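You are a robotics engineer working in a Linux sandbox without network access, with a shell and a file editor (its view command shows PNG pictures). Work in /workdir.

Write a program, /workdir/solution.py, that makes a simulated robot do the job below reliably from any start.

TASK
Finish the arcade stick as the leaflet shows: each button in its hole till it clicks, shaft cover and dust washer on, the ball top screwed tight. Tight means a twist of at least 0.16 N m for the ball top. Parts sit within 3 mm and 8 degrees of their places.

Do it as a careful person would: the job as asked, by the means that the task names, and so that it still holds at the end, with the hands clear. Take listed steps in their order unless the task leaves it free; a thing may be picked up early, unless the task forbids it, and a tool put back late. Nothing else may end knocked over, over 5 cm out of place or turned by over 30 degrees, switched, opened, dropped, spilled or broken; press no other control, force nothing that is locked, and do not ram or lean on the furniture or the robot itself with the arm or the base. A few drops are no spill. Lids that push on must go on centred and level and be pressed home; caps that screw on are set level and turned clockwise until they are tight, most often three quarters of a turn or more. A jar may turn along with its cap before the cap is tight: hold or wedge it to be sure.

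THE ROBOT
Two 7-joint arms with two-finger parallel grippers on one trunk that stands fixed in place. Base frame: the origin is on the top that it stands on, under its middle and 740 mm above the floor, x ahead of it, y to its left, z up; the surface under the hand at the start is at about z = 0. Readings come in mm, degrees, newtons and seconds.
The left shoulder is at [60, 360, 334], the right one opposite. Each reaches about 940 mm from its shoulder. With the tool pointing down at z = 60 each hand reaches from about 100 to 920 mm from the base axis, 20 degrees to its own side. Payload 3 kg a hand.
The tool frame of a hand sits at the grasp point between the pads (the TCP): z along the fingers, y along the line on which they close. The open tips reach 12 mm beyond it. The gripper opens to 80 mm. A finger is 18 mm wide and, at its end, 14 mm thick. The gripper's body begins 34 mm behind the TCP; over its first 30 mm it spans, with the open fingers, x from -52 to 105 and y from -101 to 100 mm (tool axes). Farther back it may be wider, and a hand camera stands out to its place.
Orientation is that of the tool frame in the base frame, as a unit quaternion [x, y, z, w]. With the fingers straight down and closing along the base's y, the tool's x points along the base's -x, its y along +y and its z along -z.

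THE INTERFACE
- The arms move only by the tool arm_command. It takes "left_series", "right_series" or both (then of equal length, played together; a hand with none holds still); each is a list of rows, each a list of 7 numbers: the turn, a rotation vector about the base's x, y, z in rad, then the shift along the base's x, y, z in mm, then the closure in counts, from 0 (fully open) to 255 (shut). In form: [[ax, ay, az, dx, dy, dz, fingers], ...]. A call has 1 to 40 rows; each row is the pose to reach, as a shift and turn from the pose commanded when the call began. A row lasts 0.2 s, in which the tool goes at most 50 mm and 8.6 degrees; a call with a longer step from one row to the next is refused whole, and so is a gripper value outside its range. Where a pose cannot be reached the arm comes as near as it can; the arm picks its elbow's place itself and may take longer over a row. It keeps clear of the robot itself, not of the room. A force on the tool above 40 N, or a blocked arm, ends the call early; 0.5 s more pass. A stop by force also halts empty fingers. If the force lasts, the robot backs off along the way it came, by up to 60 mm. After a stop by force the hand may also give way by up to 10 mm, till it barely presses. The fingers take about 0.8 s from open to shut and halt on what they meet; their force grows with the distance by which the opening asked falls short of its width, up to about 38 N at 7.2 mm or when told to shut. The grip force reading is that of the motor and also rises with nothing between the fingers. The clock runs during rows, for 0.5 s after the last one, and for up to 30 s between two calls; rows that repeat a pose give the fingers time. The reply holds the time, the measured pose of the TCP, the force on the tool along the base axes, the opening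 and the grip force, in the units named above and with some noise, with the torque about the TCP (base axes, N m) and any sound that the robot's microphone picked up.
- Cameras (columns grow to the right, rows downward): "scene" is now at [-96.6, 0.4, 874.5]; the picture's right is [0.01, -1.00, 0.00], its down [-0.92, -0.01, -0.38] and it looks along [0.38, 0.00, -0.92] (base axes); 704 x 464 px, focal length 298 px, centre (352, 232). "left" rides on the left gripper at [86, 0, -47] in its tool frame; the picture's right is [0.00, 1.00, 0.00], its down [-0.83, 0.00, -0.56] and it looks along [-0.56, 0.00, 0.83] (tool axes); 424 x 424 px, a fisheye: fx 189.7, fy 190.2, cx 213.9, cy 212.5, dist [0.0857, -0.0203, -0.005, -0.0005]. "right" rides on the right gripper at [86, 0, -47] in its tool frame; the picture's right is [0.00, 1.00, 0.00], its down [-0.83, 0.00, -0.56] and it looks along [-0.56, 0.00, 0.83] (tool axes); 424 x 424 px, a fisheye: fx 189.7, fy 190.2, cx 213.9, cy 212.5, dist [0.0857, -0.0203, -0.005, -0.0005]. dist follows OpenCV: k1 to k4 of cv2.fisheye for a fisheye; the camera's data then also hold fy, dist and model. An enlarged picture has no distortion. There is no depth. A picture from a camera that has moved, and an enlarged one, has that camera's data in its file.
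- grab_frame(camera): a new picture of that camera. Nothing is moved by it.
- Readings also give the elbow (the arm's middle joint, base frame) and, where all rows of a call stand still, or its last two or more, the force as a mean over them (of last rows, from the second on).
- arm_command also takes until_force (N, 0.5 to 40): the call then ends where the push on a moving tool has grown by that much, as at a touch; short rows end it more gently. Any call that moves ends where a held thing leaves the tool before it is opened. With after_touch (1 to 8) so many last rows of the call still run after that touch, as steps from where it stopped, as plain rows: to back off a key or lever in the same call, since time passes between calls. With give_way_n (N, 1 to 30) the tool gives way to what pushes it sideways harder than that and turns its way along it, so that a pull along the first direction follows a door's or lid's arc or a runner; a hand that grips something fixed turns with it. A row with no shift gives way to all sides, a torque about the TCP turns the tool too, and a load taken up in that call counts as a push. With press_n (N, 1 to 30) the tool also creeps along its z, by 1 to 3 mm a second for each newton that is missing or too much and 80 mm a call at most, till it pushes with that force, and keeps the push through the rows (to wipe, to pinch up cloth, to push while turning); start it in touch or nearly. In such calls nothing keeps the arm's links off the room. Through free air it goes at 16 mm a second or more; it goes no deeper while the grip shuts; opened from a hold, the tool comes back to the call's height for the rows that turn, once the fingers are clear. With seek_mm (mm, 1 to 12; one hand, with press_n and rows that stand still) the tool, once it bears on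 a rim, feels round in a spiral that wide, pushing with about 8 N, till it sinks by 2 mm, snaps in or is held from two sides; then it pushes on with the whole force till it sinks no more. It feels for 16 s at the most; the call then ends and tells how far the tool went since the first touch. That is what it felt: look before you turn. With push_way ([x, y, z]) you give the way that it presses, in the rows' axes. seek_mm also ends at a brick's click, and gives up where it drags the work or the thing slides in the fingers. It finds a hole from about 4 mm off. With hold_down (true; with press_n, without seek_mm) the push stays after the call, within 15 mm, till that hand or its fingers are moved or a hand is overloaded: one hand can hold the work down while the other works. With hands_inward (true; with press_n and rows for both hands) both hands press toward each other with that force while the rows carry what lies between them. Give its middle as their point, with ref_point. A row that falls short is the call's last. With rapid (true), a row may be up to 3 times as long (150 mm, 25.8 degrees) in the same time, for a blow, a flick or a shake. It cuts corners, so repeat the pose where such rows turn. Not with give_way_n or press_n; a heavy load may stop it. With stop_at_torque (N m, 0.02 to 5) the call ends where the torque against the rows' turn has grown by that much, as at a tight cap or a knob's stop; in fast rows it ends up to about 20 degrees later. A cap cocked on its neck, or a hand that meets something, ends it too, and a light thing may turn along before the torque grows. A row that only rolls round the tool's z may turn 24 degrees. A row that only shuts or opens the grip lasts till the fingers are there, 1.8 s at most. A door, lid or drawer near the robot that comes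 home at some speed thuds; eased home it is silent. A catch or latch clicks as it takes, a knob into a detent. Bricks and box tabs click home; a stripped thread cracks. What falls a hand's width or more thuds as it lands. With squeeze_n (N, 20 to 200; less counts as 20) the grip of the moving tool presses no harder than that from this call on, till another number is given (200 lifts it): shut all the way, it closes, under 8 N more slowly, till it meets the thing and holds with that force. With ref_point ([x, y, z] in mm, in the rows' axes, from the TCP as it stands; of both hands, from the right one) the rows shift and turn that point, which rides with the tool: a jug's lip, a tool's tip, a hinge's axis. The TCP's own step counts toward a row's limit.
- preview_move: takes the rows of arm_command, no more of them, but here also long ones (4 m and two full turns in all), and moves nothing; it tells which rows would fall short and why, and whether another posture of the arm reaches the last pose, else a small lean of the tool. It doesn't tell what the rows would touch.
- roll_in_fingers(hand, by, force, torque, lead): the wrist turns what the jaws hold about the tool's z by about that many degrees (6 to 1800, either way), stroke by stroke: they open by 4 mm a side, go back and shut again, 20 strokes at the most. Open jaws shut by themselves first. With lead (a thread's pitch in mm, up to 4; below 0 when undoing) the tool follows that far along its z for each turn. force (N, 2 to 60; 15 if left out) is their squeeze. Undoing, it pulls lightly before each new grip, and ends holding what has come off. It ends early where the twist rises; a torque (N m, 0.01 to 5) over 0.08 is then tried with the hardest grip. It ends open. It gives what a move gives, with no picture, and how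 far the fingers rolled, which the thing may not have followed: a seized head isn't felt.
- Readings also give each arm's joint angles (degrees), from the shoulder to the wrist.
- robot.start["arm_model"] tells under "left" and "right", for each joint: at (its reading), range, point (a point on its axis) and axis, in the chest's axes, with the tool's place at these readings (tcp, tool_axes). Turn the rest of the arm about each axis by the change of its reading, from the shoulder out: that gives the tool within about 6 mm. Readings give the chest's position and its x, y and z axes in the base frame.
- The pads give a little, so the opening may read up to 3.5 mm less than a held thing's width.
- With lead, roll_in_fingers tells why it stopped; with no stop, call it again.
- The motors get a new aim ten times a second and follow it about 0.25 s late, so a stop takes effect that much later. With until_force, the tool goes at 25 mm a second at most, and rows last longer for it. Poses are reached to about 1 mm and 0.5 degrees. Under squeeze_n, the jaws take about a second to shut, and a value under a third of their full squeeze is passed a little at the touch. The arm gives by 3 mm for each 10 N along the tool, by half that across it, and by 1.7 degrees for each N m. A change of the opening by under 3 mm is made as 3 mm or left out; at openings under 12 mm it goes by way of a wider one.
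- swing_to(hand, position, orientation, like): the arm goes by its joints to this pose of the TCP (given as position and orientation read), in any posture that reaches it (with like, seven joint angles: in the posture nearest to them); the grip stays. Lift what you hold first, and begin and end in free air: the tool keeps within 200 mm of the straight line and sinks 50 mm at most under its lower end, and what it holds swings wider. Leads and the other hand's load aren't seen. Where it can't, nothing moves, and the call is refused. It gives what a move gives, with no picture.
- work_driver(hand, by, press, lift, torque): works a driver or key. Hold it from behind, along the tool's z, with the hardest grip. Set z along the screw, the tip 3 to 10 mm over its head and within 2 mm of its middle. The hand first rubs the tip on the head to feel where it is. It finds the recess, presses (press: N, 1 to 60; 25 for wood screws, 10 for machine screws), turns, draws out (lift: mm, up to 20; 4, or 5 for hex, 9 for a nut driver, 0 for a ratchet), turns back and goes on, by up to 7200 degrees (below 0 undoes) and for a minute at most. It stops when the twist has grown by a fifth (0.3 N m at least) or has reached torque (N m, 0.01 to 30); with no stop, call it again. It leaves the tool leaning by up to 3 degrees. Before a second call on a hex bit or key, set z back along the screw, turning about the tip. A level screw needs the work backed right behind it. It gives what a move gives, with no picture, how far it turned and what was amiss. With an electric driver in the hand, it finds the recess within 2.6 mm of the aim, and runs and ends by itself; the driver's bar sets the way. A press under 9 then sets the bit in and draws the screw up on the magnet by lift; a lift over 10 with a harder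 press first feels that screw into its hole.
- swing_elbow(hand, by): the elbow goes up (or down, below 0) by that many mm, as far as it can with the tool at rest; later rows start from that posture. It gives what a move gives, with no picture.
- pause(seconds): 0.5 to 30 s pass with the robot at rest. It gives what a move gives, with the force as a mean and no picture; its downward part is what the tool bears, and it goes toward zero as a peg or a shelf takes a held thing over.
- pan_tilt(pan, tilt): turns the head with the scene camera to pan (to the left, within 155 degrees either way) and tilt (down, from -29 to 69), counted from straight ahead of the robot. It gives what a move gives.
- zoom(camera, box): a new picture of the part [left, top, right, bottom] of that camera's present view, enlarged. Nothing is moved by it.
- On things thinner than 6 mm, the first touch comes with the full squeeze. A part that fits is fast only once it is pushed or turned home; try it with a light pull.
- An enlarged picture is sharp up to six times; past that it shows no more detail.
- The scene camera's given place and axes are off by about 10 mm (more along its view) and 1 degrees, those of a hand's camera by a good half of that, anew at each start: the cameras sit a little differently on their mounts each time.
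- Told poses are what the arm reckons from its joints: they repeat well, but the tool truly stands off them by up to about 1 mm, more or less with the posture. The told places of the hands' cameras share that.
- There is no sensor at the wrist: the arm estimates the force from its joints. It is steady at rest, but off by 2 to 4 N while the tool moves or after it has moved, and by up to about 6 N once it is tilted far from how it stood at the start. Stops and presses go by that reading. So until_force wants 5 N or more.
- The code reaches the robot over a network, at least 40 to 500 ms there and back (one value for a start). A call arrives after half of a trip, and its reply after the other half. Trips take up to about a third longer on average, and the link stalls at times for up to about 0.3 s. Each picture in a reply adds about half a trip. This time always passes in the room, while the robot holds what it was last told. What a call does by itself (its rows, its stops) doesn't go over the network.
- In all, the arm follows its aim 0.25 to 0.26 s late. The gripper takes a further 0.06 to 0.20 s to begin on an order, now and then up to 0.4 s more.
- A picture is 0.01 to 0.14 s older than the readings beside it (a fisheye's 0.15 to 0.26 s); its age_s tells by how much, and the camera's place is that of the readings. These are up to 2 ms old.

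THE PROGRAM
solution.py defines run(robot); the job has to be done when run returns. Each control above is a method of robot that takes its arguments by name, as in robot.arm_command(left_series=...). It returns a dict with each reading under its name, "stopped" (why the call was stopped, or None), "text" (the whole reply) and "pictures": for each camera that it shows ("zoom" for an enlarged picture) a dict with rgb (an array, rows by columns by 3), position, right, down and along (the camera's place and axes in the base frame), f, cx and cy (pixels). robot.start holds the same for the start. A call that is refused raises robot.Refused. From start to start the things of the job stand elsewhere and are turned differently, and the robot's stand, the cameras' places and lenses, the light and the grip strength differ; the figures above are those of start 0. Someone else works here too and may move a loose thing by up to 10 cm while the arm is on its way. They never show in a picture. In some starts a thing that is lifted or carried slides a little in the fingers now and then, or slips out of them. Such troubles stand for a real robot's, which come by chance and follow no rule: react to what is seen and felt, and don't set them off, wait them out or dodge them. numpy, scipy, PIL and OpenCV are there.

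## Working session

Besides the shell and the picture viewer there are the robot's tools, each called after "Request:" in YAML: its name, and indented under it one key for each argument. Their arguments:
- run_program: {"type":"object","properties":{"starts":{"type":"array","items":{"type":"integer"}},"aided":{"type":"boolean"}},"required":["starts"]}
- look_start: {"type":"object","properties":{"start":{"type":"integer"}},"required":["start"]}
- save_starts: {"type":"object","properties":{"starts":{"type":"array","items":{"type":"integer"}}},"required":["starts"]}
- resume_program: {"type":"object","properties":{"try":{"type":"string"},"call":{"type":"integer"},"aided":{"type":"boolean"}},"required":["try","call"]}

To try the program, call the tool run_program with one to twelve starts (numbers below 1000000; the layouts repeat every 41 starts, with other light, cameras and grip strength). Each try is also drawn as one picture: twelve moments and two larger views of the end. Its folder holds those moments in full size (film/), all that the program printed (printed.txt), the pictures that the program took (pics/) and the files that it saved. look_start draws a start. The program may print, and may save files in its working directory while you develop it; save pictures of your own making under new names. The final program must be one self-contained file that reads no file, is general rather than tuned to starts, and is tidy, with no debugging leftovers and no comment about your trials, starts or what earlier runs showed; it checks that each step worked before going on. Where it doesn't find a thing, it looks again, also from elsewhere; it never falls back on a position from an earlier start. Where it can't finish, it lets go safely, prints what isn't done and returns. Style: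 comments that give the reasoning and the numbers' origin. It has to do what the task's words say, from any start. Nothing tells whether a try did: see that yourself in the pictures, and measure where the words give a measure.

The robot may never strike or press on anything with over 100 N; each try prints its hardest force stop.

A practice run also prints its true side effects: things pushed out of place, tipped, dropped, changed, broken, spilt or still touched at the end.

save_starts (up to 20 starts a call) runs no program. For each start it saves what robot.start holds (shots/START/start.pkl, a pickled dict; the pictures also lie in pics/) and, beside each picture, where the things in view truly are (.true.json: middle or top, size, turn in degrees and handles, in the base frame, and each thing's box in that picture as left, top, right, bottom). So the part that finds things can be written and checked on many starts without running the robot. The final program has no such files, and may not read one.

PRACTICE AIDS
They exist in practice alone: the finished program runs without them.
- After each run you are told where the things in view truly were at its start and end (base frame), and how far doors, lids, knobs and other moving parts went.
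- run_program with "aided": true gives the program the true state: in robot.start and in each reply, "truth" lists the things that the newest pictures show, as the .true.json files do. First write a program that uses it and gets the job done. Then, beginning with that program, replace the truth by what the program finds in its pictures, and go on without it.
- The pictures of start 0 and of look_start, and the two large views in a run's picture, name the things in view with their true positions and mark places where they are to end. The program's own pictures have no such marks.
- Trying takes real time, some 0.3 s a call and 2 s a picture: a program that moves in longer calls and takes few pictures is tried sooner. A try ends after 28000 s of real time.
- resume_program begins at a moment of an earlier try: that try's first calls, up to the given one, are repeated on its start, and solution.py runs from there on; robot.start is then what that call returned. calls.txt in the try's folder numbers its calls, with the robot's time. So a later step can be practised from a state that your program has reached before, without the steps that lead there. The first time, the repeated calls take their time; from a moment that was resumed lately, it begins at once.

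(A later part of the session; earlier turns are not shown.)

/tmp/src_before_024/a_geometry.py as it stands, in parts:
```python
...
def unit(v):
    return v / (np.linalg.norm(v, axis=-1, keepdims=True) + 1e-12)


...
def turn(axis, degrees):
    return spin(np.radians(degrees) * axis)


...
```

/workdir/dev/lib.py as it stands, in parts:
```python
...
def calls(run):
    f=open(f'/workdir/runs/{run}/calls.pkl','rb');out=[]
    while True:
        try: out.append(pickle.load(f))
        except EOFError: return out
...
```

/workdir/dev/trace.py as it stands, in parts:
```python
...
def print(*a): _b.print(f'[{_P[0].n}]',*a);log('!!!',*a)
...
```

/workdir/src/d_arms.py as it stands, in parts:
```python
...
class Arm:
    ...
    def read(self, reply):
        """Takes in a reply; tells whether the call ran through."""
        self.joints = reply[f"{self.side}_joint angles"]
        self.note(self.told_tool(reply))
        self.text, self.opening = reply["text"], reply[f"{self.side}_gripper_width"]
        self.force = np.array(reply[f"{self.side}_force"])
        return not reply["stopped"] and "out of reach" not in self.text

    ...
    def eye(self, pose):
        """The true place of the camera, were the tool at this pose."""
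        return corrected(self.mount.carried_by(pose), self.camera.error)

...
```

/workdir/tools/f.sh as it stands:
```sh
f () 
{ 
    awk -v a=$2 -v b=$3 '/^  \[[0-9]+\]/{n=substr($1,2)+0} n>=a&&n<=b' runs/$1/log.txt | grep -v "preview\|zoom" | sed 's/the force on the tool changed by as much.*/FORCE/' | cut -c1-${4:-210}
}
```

View /workdir/pics/a.png

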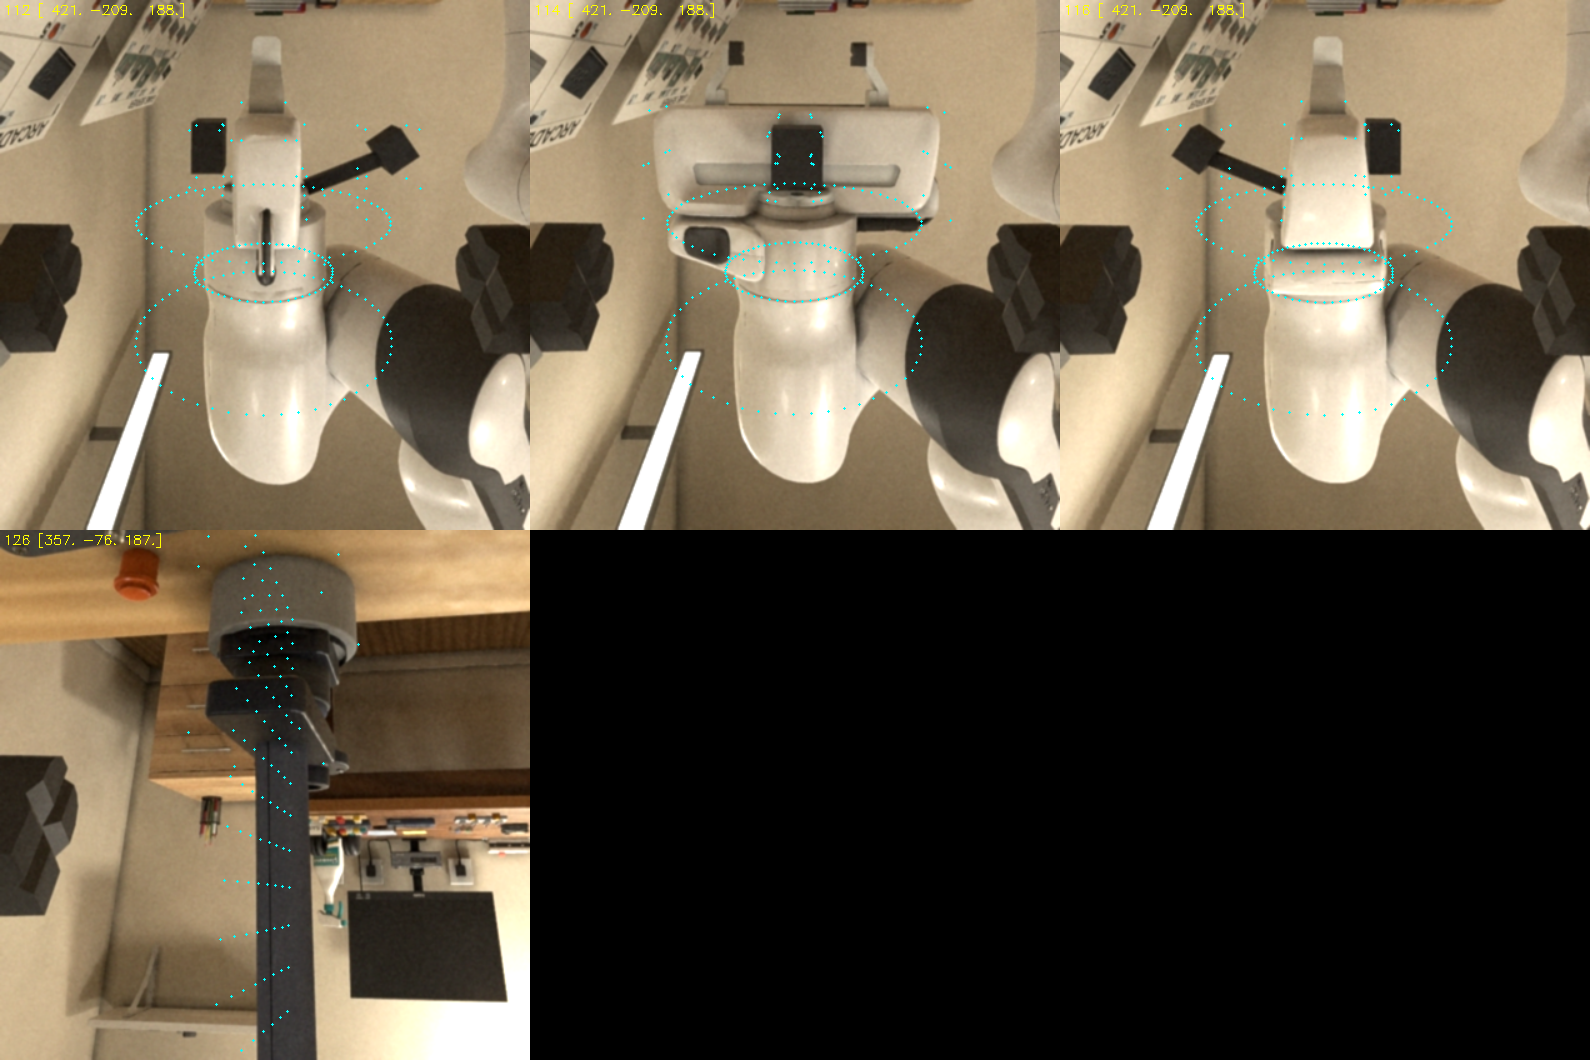

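```bash
cd /workdir; . tools/f.sh; f 024_start7 63 112 250 | grep -v "^SURVEY"; echo; f 024_start3 80 92 250; echo; f 024_start5 214 222 250
```

```text
  [63] 106.8s arm l 1  at [330.0, 659.9, 400.0] f [-0.5, 0.8, -0.3] tz 0.1 w 79.9 
  [64] 107.6s arm r 1  at [148.5, 19.2, 89.6] f [-0.6, -0.9, 0.6] tz 0.0 w 42.9 
=== STEP 0 red button
  [66] 109.2s arm r 4  at [148.1, 18.7, 135.0] f [0.2, 0.8, -0.6] tz 0.04 w 42.9 
  [67] 111.5s arm r 9  at [420.3, 18.9, 134.8] f [-1.0, -0.2, -0.2] tz 0.11 w 42.9 
  [68] 118.1s arm r 30  at [420.1, -659.7, 400.2] f [-1.1, 0.1, -1.1] tz 0.12 w 42.9 
  [69] 119.7s arm r 5  at [329.7, -659.9, 399.8] f [0.1, -1.7, -0.5] tz 0.09 w 42.9 
  [70] 120.8s arm r 3  at [329.8, -659.8, 399.8] f [0.0, -1.6, -0.5] tz 0.09 w 42.9 
LOCATE [ 340.27 -296.45   14.5 ] 1.03 alone 1.0 [0]
CHOOSE left [ 340.07 -296.4    30.22] yaw -15 pitch -6.0 cost 11.5 best 11.5 crowd 0.0 way [400, 300, 90]
  [73] 130.6s arm l 25  at [336.3, -295.1, 298.8] f [-0.9, 0.3, -0.4] tz 0.03 w 42.9 
  [74] 136.1s arm l 12 {'until_force': 12} at [336.5, -295.3, 229.7] f [-0.4, 0.7, 0.0] tz 0.09 w 42.9 left hand out of reach, approached as far as the arm can: row 5 (row 5: the arm would meet the other arm; short by 23.0 mm and 0.0 degrees)
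  [75] 136.9s swi l 0 {'hand': 'left', 'by': 300} at [336.5, -295.3, 229.7] f [-0.3, 0.7, 0.1] tz 0.09 w 42.9 left hand out of reach, approached as far as the arm can: row 1
  [76] 138.5s arm l 9 {'until_force': 12} at [336.6, -295.3, 229.7] f [-0.3, 0.6, 0.0] tz 0.09 w 42.9 left hand out of reach, approached as far as the arm can: row 1 (row 1: the arm would meet the other arm; short by 8.0 mm and 0.0 degrees)
!!! Setback: a move was stopped
  [77] 139.2s arm l 1  at [336.5, -295.3, 229.7] f [-0.3, 0.6, 0.0] tz 0.09 w 42.9 
  [78] 140.0s arm r 1  at [329.7, -659.8, 399.8] f [0.2, -1.4, -0.6] tz 0.04 w 42.9 
=== STEP 0 red button
  [80] 141.8s arm l 5  at [336.5, -295.4, 300.2] f [0.7, 0.9, -0.6] tz -0.03 w 42.9 
  [81] 147.4s arm l 25  at [330.1, 660.2, 399.5] f [1.0, 0.3, -0.5] tz -0.1 w 42.9 
  [82] 148.5s arm l 3  at [329.9, 660.1, 400.7] f [1.3, 0.2, -0.7] tz -0.11 w 42.9 
  [83] 153.9s swi l 0 {'hand': 'left', 'position': [330.0, 660.0, 400.0], 'like': [-48.0, -28.0, 0.0, 136.0, 0.0, 72.0, -28.0], 'orientation': [-0.17364817766693036, 0.9848077530122081, 0.0, 0.0]} at [330.3, 660.0, 400.0] f [0.9, -1.0, -0.7] tz 0.04 
LOCATE [ 148.25 -263.85   14.5 ] 1.0 alone 1.0 [0]
CHOOSE left [ 153.72 -262.39   28.29] yaw -165 pitch -27.0 cost 124.6 best 52.0 crowd 8.7 way [400, 400, 135, 135, 84]
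  [92] 161.7s arm l 5  at [420.3, 659.4, 400.5] f [-0.3, 0.5, -0.6] tz 0.09 w 42.9 
  [93] 167.8s arm l 28  at [419.4, -251.3, 134.8] f [-0.3, 1.2, -0.8] tz 0.08 w 42.9 
  [94] 170.0s arm l 8  at [193.8, -251.2, 134.6] f [-0.5, 1.5, -1.0] tz 0.12 w 42.9 
  [95] 173.0s arm l 6 {'until_force': 12} at [169.2, -258.5, 84.4] f [0.3, 0.7, 0.6] tz 0.18 w 42.9 
EXAMINE red button spot off [ 1.25 -0.85  0.5 ] true tilt 0 | found red button [ 146.69 -262.72   14.34] tilt 1.0 off [-0.31  0.28  0.34] true tilt 0 [('red', 7, 0.78), ('red', 16, 0.77), ('bal', 7, 0.41), ('bal', 16, 0.42), ('ora', 7, 0.34), ('ora',
CHOOSE left [ 147.51 -261.45   30.47] yaw -120 pitch -30.0 cost 88.5 best 45.4 crowd 0.0 way [135, 135, 85]
  [104] 178.3s arm l 4  at [194.3, -251.0, 134.9] f [-1.6, 1.4, -0.5] tz -0.01 w 42.9 
  [105] 180.6s arm l 9  at [170.9, -221.9, 135.5] f [-0.8, 0.6, -0.1] tz -0.01 w 42.9 
  [106] 183.7s arm l 6 {'until_force': 12} at [155.7, -246.8, 85.1] f [0.6, 2.0, -0.3] tz 0.15 w 42.9 
EXAMINE red button spot off [ 1.25 -0.85  0.5 ] true tilt 0 | found red button [ 147.19 -261.63   14.29] tilt 0.8 off [0.19 1.37 0.29] true tilt 0 [('red', 7, 0.77), ('red', 16, 0.77), ('bal', 7, 0.42), ('bal', 16, 0.43), ('ora', 7, 0.4), ('ora', 16,
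CHOOSE left [ 147.8  -260.69   30.36] yaw -120 pitch -27.0 cost 77.9 best 53.0 crowd 0.1 way [135, 135, 86]
  [109] 187.9s arm l 3  at [156.4, -246.5, 87.4] f [-0.5, 1.3, -0.9] tz 0.07 w 42.9 
  [110] 189.7s arm l 6  at [147.7, -260.3, 55.8] f [0.4, 1.4, -0.3] tz 0.26 w 42.9 
  [111] 193.4s arm l 10 {'until_force': 8} at [148.4, -260.4, 41.6] f [-0.2, 1.9, 0.1] tz 0.26 w 42.9 left hand out of reach, approached as far as the arm can: row 7 (row 7: the arm would meet the robot's body; short by 6.0 mm and 0.0 degrees)
!!! Setback: the fingers met something
  [112] 194.2s arm l 1  at [148.4, -260.4, 41.6] f [-0.2, 2.0, 0.2] tz 0.26 w 42.9 

  [80] 95.5s arm l 5  at [419.9, 659.7, 399.6] f [-0.6, 1.9, -1.7] tz -0.1 w 42.9 
  [81] 100.9s arm l 24  at [419.7, -191.3, 135.3] f [3.1, 1.6, 0.1] tz -0.04 w 42.9 
  [82] 103.5s arm l 10  at [123.2, -190.8, 135.4] f [1.0, -1.5, -1.5] tz -0.15 w 42.9 
  [83] 106.7s arm l 6 {'until_force': 12} at [99.9, -215.5, 82.1] f [-0.3, -3.0, -1.5] tz -0.22 w 42.9 
EXAMINE red button spot off [ 0.91 -1.99  0.5 ] true tilt 0 | found red button [  81.09 -232.     14.48] tilt 1.3 off [ 0.09 -1.    0.48] true tilt 0 [('red', 7, 0.78), ('red', 16, 0.78), ('bal', 7, 0.44), ('bal', 16, 0.43), ('ora', 7, 0.37), ('ora',
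CHOOSE left [  82.49 -230.55   30.72] yaw -135 pitch -36.0 cost 120.0 best 47.8 crowd 14.8 way [135, 135, 84]
  [86] 110.3s arm l 3  at [97.2, -216.0, 84.1] f [1.5, -0.9, -2.0] tz -0.17 w 42.9 
  [87] 111.9s arm l 6  at [84.3, -228.3, 59.3] f [0.6, -1.6, -1.8] tz -0.18 w 42.9 left hand out of reach, approached as far as the arm can: row 5 (row 5: the arm would meet the robot's body; short by 5.0 mm and 0.0 degrees)
  [88] 112.7s swi l 0 {'hand': 'left', 'by': 300} at [84.4, -228.2, 59.3] f [0.6, -1.5, -1.8] tz -0.18 w 42.9 left hand out of reach, approached as far as the arm can: row 1
  [89] 113.7s arm l 3  at [84.4, -228.2, 59.3] f [0.6, -1.6, -1.7] tz -0.18 w 42.9 left hand out of reach, approached as far as the arm can: row 2 (row 2: the arm would meet the robot's body; short by 5.0 mm and 0.0 degrees)
!!! Setback: a move was stopped
  [90] 114.5s arm l 1  at [84.3, -228.2, 59.3] f [0.6, -1.6, -1.7] tz -0.17 w 42.9 
  [91] 115.2s arm r 1  at [329.4, -659.8, 399.8] f [3.7, 0.9, 0.2] tz 0.07 w 79.9 
=== STEP 0 red button

  [214] 367.2s arm r 3  at [330.1, -659.8, 400.9] f [-0.3, 1.3, 0.6] tz -0.11 w 0.0 
SURVEY red(196,-155) red(206,116) red(387,-258) red(465,548) gre(453,-55) blu(286,-258) sha(191,-2) dus(345,172) dus(477,290) sha(485,335) board [344.34 172.13  -0.  ]
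LOCATE [ 285.84 -258.26   14.5 ] 0.83 alone 1.0 [0]
CHOOSE left [ 285.84 -258.26   30.2 ] yaw -90 pitch 0.0 cost 10.1 best 8.6 crowd 0.0 way [399, 399, 135, 135, 90]
  [217] 371.1s arm l 5  at [420.3, 659.5, 399.4] f [0.9, 0.6, 1.1] tz 0.16 w 42.0 
  [218] 376.7s arm l 25  at [419.2, -258.2, 135.1] f [0.3, 0.7, 0.4] tz 0.12 w 42.0 
  [219] 378.7s arm l 6  at [331.2, -258.1, 135.7] f [3.4, 2.4, -0.9] tz -0.05 w 42.0 left hand out of reach, approached as far as the arm can: row 4 (row 4: the arm would meet the other arm; short by 30.0 mm and 0.0 degrees)
  [220] 379.6s swi l 0 {'hand': 'left', 'by': 300} at [331.5, -257.9, 135.3] f [3.3, 2.4, -0.8] tz -0.08 w 42.0 left hand out of reach, approached as far as the arm can: row 1
  [221] 380.4s arm l 4  at [331.5, -258.0, 135.3] f [3.3, 2.4, -0.8] tz -0.07 w 42.0 left hand out of reach, approached as far as the arm can: row 1 (row 1: the arm would meet the other arm; short by 11.0 mm and 0.0 degrees)
!!! Setback: a move was stopped
  [222] 381.2s arm l 1  at [331.5, -257.9, 135.3] f [3.3, 2.4, -0.8] tz -0.06 w 42.0 
```

```bash
cd /workdir; . tools/f.sh; f 024_start19 80 100 200 | grep -v "^  \["; f 024_start19 285 305 200 | grep -v "^  \["; f 024_start19 478 503 220; grep -h "40 N\|5[0-9] N" runs/024_start3/log.txt | cut -c1-240
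```

```text
!!! Setback: no free way is in reach
!!! Setback: no free way is in reach
  [478] 708.1s arm r 2  at [229.0, 65.3, 83.4] f [-2.0, -1.4, -0.1] tz 0.07 w 35.9 
  [479] 710.1s arm r 7  at [229.7, 65.2, 120.2] f [-2.4, -0.9, -1.4] tz -0.24 w 35.9 
HELD [-2.04 -0.04  8.13] axis [-0.07  0.01 -1.  ] support 0.31 off [-0.74  2.1  -0.95] true tilt 34
CASE [220.96 -13.28  52.5 ] -102.04 moved [ 0.29  0.05 -0.  ] support 0.73
  [482] 712.3s arm r 5  at [229.3, 61.8, 102.2] f [-2.1, 0.0, -0.6] tz -0.11 w 35.9 
  [483] 715.9s arm r 30 {'until_force': 8} at [229.6, 62.4, 89.5] f [-1.8, -1.8, -1.2] tz -0.01 w 35.9 stopped in row 15 (right hand): FORCE
  [484] 717.4s arm r 20 {'until_force': 8} at [230.0, 62.5, 89.1] f [-1.4, -1.1, 0.2] tz -0.19 w 35.9 stopped in row 4 (right hand): FORCE
  [485] 723.4s arm r 3 {'press_n': 8, 'seek_mm': 3, 'push_way': [0, 0, -1]} at [228.7, 63.7, 64.8] f [-2.1, -0.8, -0.6] tz -0.08 w 35.5 the right tool went since the first touch: [-1.2, 1.1, -24.0] | stopped in row 3 (ri
  [486] 724.5s arm r 2  at [228.5, 63.7, 67.2] f [-1.4, -1.1, -0.8] tz 0.06 w 35.5 
  [487] 725.5s arm r 1  at [228.4, 63.7, 67.1] f [-1.4, -1.1, -0.8] tz 0.07 w 45.6 
  [488] 727.5s arm r 7  at [228.7, 63.5, 117.4] f [-2.3, -1.0, -0.5] tz -0.15 w 45.6 
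CASE [220.58 -13.48  52.5 ] -101.97 moved [-0.38 -0.2  -0.  ] support 0.76
SEATED dust washer inf off [-0.06  0.48  0.5 ] true tilt 0
!!! Setback: the dust washer is not in its seat
  [491] 728.9s arm l 1  at [330.2, 659.6, 400.4] f [-0.4, 0.9, 0.2] tz -0.07 w 0.0 
  [492] 729.7s arm r 1  at [228.6, 63.5, 117.4] f [-2.2, -1.1, -0.6] tz -0.17 w 45.6 
=== STEP 8 dust washer
  [494] 731.6s arm r 5  at [228.7, 63.3, 200.2] f [0.0, -0.4, -0.9] tz -0.13 w 45.6 
  [495] 733.8s arm r 8  at [419.8, 63.8, 199.7] f [-1.6, -0.6, -0.7] tz -0.07 w 45.6 
  [496] 738.9s arm r 20  at [420.1, -660.0, 400.0] f [-1.0, -0.6, -0.6] tz -0.12 w 45.6 
  [497] 740.5s arm r 5  at [329.6, -660.1, 400.0] f [-2.0, -0.3, -1.5] tz -0.02 w 45.6 
  [498] 741.7s arm r 3  at [329.9, -660.1, 400.0] f [-2.0, -0.3, -1.6] tz -0.02 w 45.6 
  [499] 746.6s swi r 0 {'hand': 'right', 'position': [330.0, -660.0, 400.0], 'like': [-48.0, -28.0, 0.0, 136.0, 0.0, 72.0, -28.0], 'orientation': [0.17364817766693036, 0.9848077530122081, 0.0, 0.0]} at [330.0, -660.2, 40
SURVEY bal(109,238) bal(408,604) dus(418,469) board [263.02 235.59  -0.  ]
CHOOSE right [228.94  64.48 113.5 ] yaw 113 pitch 0.0 cost 8.9 best 8.9 crowd 0.0 way [400, 400, 135, 135, 113]
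  [502] 749.0s arm r 5  at [420.6, -659.7, 399.6] f [-0.8, 0.1, 0.5] tz -0.13 w 49.5 
  [503] 753.8s arm r 21  at [419.2, 64.4, 134.8] f [-1.7, -0.3, 0.2] tz -0.2 w 49.5 
  [277] 435.1s arm r 12 {'until_force': 35} at [314.5, -195.0, 75.2] f [0.9, 0.4, 2.2] tz -0.13 w 0.0 heard: snap | stopped in row 8 (right hand): the force on the tool passed its limit at 52 N (the readings are from after the stop); the co
  [372] 602.3s arm r 12 {'until_force': 35} at [300.5, -117.7, 73.2] f [1.2, 1.1, 1.2] tz 0.01 w 0.0 heard: snap | stopped in row 8 (right hand): the force on the tool passed its limit at 40 N (the readings are from after the stop); the com
```

```bash
cd /workdir; cat > dev/fk.py <<'E'
exec(open('/workdir/dev/lib.py').read())
def fk(model,q):
    J=model['joints'] if 'joints' in model else model
    R=np.eye(3);t=np.zeros(3);out=[]
    for j,a in zip(J,q):
        p=R@np.array(j['point'])+t;ax=R@np.array(j['axis']);out.append((p+[0,0,333.8],ax))
        S=turn(unit(ax),a-j['at']);R=S@R;t=S@(t-p)+p
    return out
E
cat > /tmp/a.py <<'E'
exec(open('/workdir/dev/fk.py').read())
c=calls('024_start7');M=c[0][2]['arm_model'];print(M['left'])
for run,ns in (('024_start7',(72,73,74,76)),('024_start5',(216,218,219,221)),('024_start17',(329,342)),('023_start41',(69,)),('023_start58',(87,)),('023_start52',(803,))):
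    c=calls(run);M=c[0][2]['arm_model']
    for n in ns:
        name,kw,r=c[n]
        if 'time_s' not in r: print(n,np.array(kw['left_series']).round(1).tolist());continue
        L=fk(M['left'],r['left_joint angles']);R=fk(M['right'],r['right_joint angles'])
        print(run,n,r['left_position'],r['left_joint angles'],'elbow',r['left_elbow'],'wrist',L[5][0].round(),'| R',r['right_joint angles'][:4],r['right_elbow'],R[5][0].round(),R[1][1])
E
python3 /tmp/a.py
```

```text
{'at': [30.68, 7.94, -0.47, 118.87, 0.08, 53.19, 30.21], 'range': [[-164.0, 164.0], [-99.0, 99.0], [-164.0, 164.0], [6.0, 174.0], [-164.0, 164.0], [-33.0, 179.0], [-209.0, 119.0]], 'point': [[60.0, 360.0, 0.0], [60.0, 360.0, 0.0], [97.6, 337.7, 313.0], [168.2, 296.6, 301.6], [476.6, 117.2, 137.6], [476.6, 117.2, 137.6], [552.7, 72.9, 30.6]], 'axis': [[0.0, 0.0, -1.0], [0.5103, 0.86, 0.0], [-0.1188, 0.0705, -0.9904], [0.5033, 0.8641, 0.0011], [-0.6922, 0.4024, 0.5991], [0.5026, 0.8645, 0.0], [-0.0001, 0.0, 1.0]], 'slides': [False, False, False, False, False, False, False], 'tcp': [552.7, 72.9, -69.4], 'tool_axes': [[-1.0, -0.0008, -0.0001], [-0.0008, 1.0, 0.0], [0.0001, 0.0, -1.0]]}
72 [[-0.0, -0.0, -0.0, 0.0, 0.0, 0.0, 0.0], [0.0, -0.0, -0.2, 2.2, -318.4, -33.3, 0.0], [0.0, -0.1, -0.4, 4.4, -636.9, -66.7, 0.0], [0.0, -0.1, -0.6, 6.5, -955.3, -100.0, 0.0], [0.0, -0.1, -0.6, 6.5, -955.3, -310.0, 0.0], [0.0, -0.1, -0.6, 10.1, -956.3, -369.8, 0.0]]Traceback (most recent call last):
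  File "/tmp/a.py", line 8, in <module>
    L=fk(M['left'],r['left_joint angles']);R=fk(M['right'],r['right_joint angles'])
  File "<string>", line 6, in fk
TypeError: string indices must be integers, not 'str'
```

```bash
cd /workdir; cat > dev/fk.py <<'E'
exec(open('/workdir/dev/lib.py').read())
def fk(m,q):
    R=np.eye(3);t=np.zeros(3);out=[]
    for p0,a0,at,a in zip(m['point'],m['axis'],m['at'],q):
        p=R@np.array(p0)+t;ax=R@np.array(a0);out.append((p+[0,0,333.8],ax))
        S=turn(unit(ax),a-at);R=S@R;t=S@(t-p)+p
    return out
E
sed -i 's/;print(M\[.left.\])//' /tmp/a.py; python3 /tmp/a.py
```

```text
72 [[-0.0, -0.0, -0.0, 0.0, 0.0, 0.0, 0.0], [0.0, -0.0, -0.2, 2.2, -318.4, -33.3, 0.0], [0.0, -0.1, -0.4, 4.4, -636.9, -66.7, 0.0], [0.0, -0.1, -0.6, 6.5, -955.3, -100.0, 0.0], [0.0, -0.1, -0.6, 6.5, -955.3, -310.0, 0.0], [0.0, -0.1, -0.6, 10.1, -956.3, -369.8, 0.0]]
024_start7 73 [336.3, -295.1, 298.8] [-65.9, -50.2, 111.6, 81.5, 43.8, 74.4, 30.5] elbow [23.0, 88.9, 513.0] wrist [ 256. -226.  497.] | R [-58.4, -28.3, 9.0, 136.6] [30.1, -286.9, 651.1] [ 276. -590.  607.] [0.85 0.52 0.  ]
024_start7 74 [336.5, -295.3, 229.7] [-95.6, -33.9, 159.8, 88.6, 7.6, 55.6, 48.8] elbow [111.9, 123.0, 552.9] wrist [ 277. -211.  429.] | R [-58.4, -28.3, 9.0, 136.6] [30.1, -286.9, 651.1] [ 276. -590.  607.] [0.85 0.52 0.  ]
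024_start7 76 [336.6, -295.3, 229.7] [-95.6, -33.9, 159.8, 88.6, 7.6, 55.6, 48.8] elbow [111.9, 123.0, 552.9] wrist [ 277. -211.  429.] | R [-58.4, -28.3, 9.0, 136.6] [30.1, -286.9, 651.1] [ 276. -590.  607.] [0.85 0.52 0.  ]
216 [[-0.0, -0.0, -0.0, 0.0, 0.0, 0.0, 121.0], [-0.0, -0.0, 0.0, 89.6, 0.0, 0.0, 121.0], [-0.0, 0.0, -0.5, 89.6, -229.5, -66.2, 121.0], [-0.0, 0.0, -1.0, 89.6, -458.9, -132.3, 121.0], [-0.0, 0.0, -1.4, 89.6, -688.4, -198.5, 121.0], [-0.0, 0.0, -1.9, 89.6, -917.9, -264.7, 121.0], [-0.0, 0.0, -1.9, -44.6, -917.9, -264.7, 121.0], [-0.0, 0.0, -1.9, -44.6, -917.9, -309.5, 121.0], [-0.0, 0.0, -1.9, -44.6, -917.9, -369.5, 121.0]]
024_start5 218 [419.2, -258.2, 135.1] [-88.4, -52.1, 137.1, 83.4, 38.6, 60.1, -50.0] elbow [108.0, 72.1, 480.1] wrist [ 354. -202.  343.] | R [-47.1, -27.8, -0.8, 136.3] [9.1, -305.9, 652.0] [ 271. -595.  608.] [0.73 0.68 0.  ]
024_start5 219 [331.2, -258.1, 135.7] [-93.5, -37.7, 156.8, 97.5, 18.6, 48.2, -34.7] elbow [108.1, 109.1, 538.1] wrist [ 280. -185.  343.] | R [-47.2, -27.8, -0.9, 136.3] [8.1, -306.0, 652.0] [ 270. -596.  608.] [0.73 0.68 0.  ]
024_start5 221 [331.5, -258.0, 135.3] [-93.5, -37.8, 156.8, 97.5, 18.7, 48.3, -34.8] elbow [107.8, 108.9, 537.1] wrist [ 280. -185.  342.] | R [-47.1, -27.8, -0.8, 136.3] [8.8, -306.1, 652.0] [ 271. -595.  608.] [0.73 0.68 0.  ]
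024_start17 329 [149.2, -206.2, 134.4] [47.3, 23.3, 32.9, 125.8, -25.6, 30.9, 24.2] elbow [155.0, 191.0, 597.0] wrist [ 157. -100.  332.] | R [-41.5, -27.9, -5.5, 136.6] [-1.9, -316.0, 652.1] [ 269. -597.  606.] [0.66 0.75 0.  ]
024_start17 342 [150.1, -208.9, 124.5] [48.3, 24.9, 31.6, 125.3, -26.9, 29.6, 24.7] elbow [159.0, 183.8, 591.0] wrist [ 160. -101.  321.] | R [-41.5, -27.9, -5.5, 136.6] [-1.9, -316.0, 652.1] [ 269. -597.  606.] [0.66 0.75 0.  ]
023_start41 69 [309.6, -307.5, 227.0] [-71.4, -46.4, 127.0, 85.6, 40.0, 64.8, -26.5] elbow [39.0, 90.1, 516.0] wrist [ 248. -231.  429.] | R [-24.8, -29.7, -19.8, 136.3] [-32.8, -347.9, 647.0] [ 262. -605.  607.] [0.42 0.91 0.  ]
023_start58 87 [302.1, -312.6, 253.1] [-87.5, -33.2, 152.4, 88.5, 16.7, 56.4, 1.1] elbow [87.9, 124.0, 558.1] wrist [ 250. -217.  450.] | R [-46.2, -27.9, -1.6, 136.7] [6.0, -307.0, 652.0] [ 270. -595.  606.] [0.72 0.69 0.  ]
023_start52 803 [377.3, -218.0, 135.0] [43.0, 40.4, 32.0, 98.9, -67.6, 67.7, -50.8] elbow [219.0, 152.1, 529.8] wrist [ 273. -182.  330.] | R [-64.5, -28.9, 14.2, 136.6] [43.1, -277.2, 648.9] [ 279. -587.  606.] [0.9  0.43 0.  ]
```

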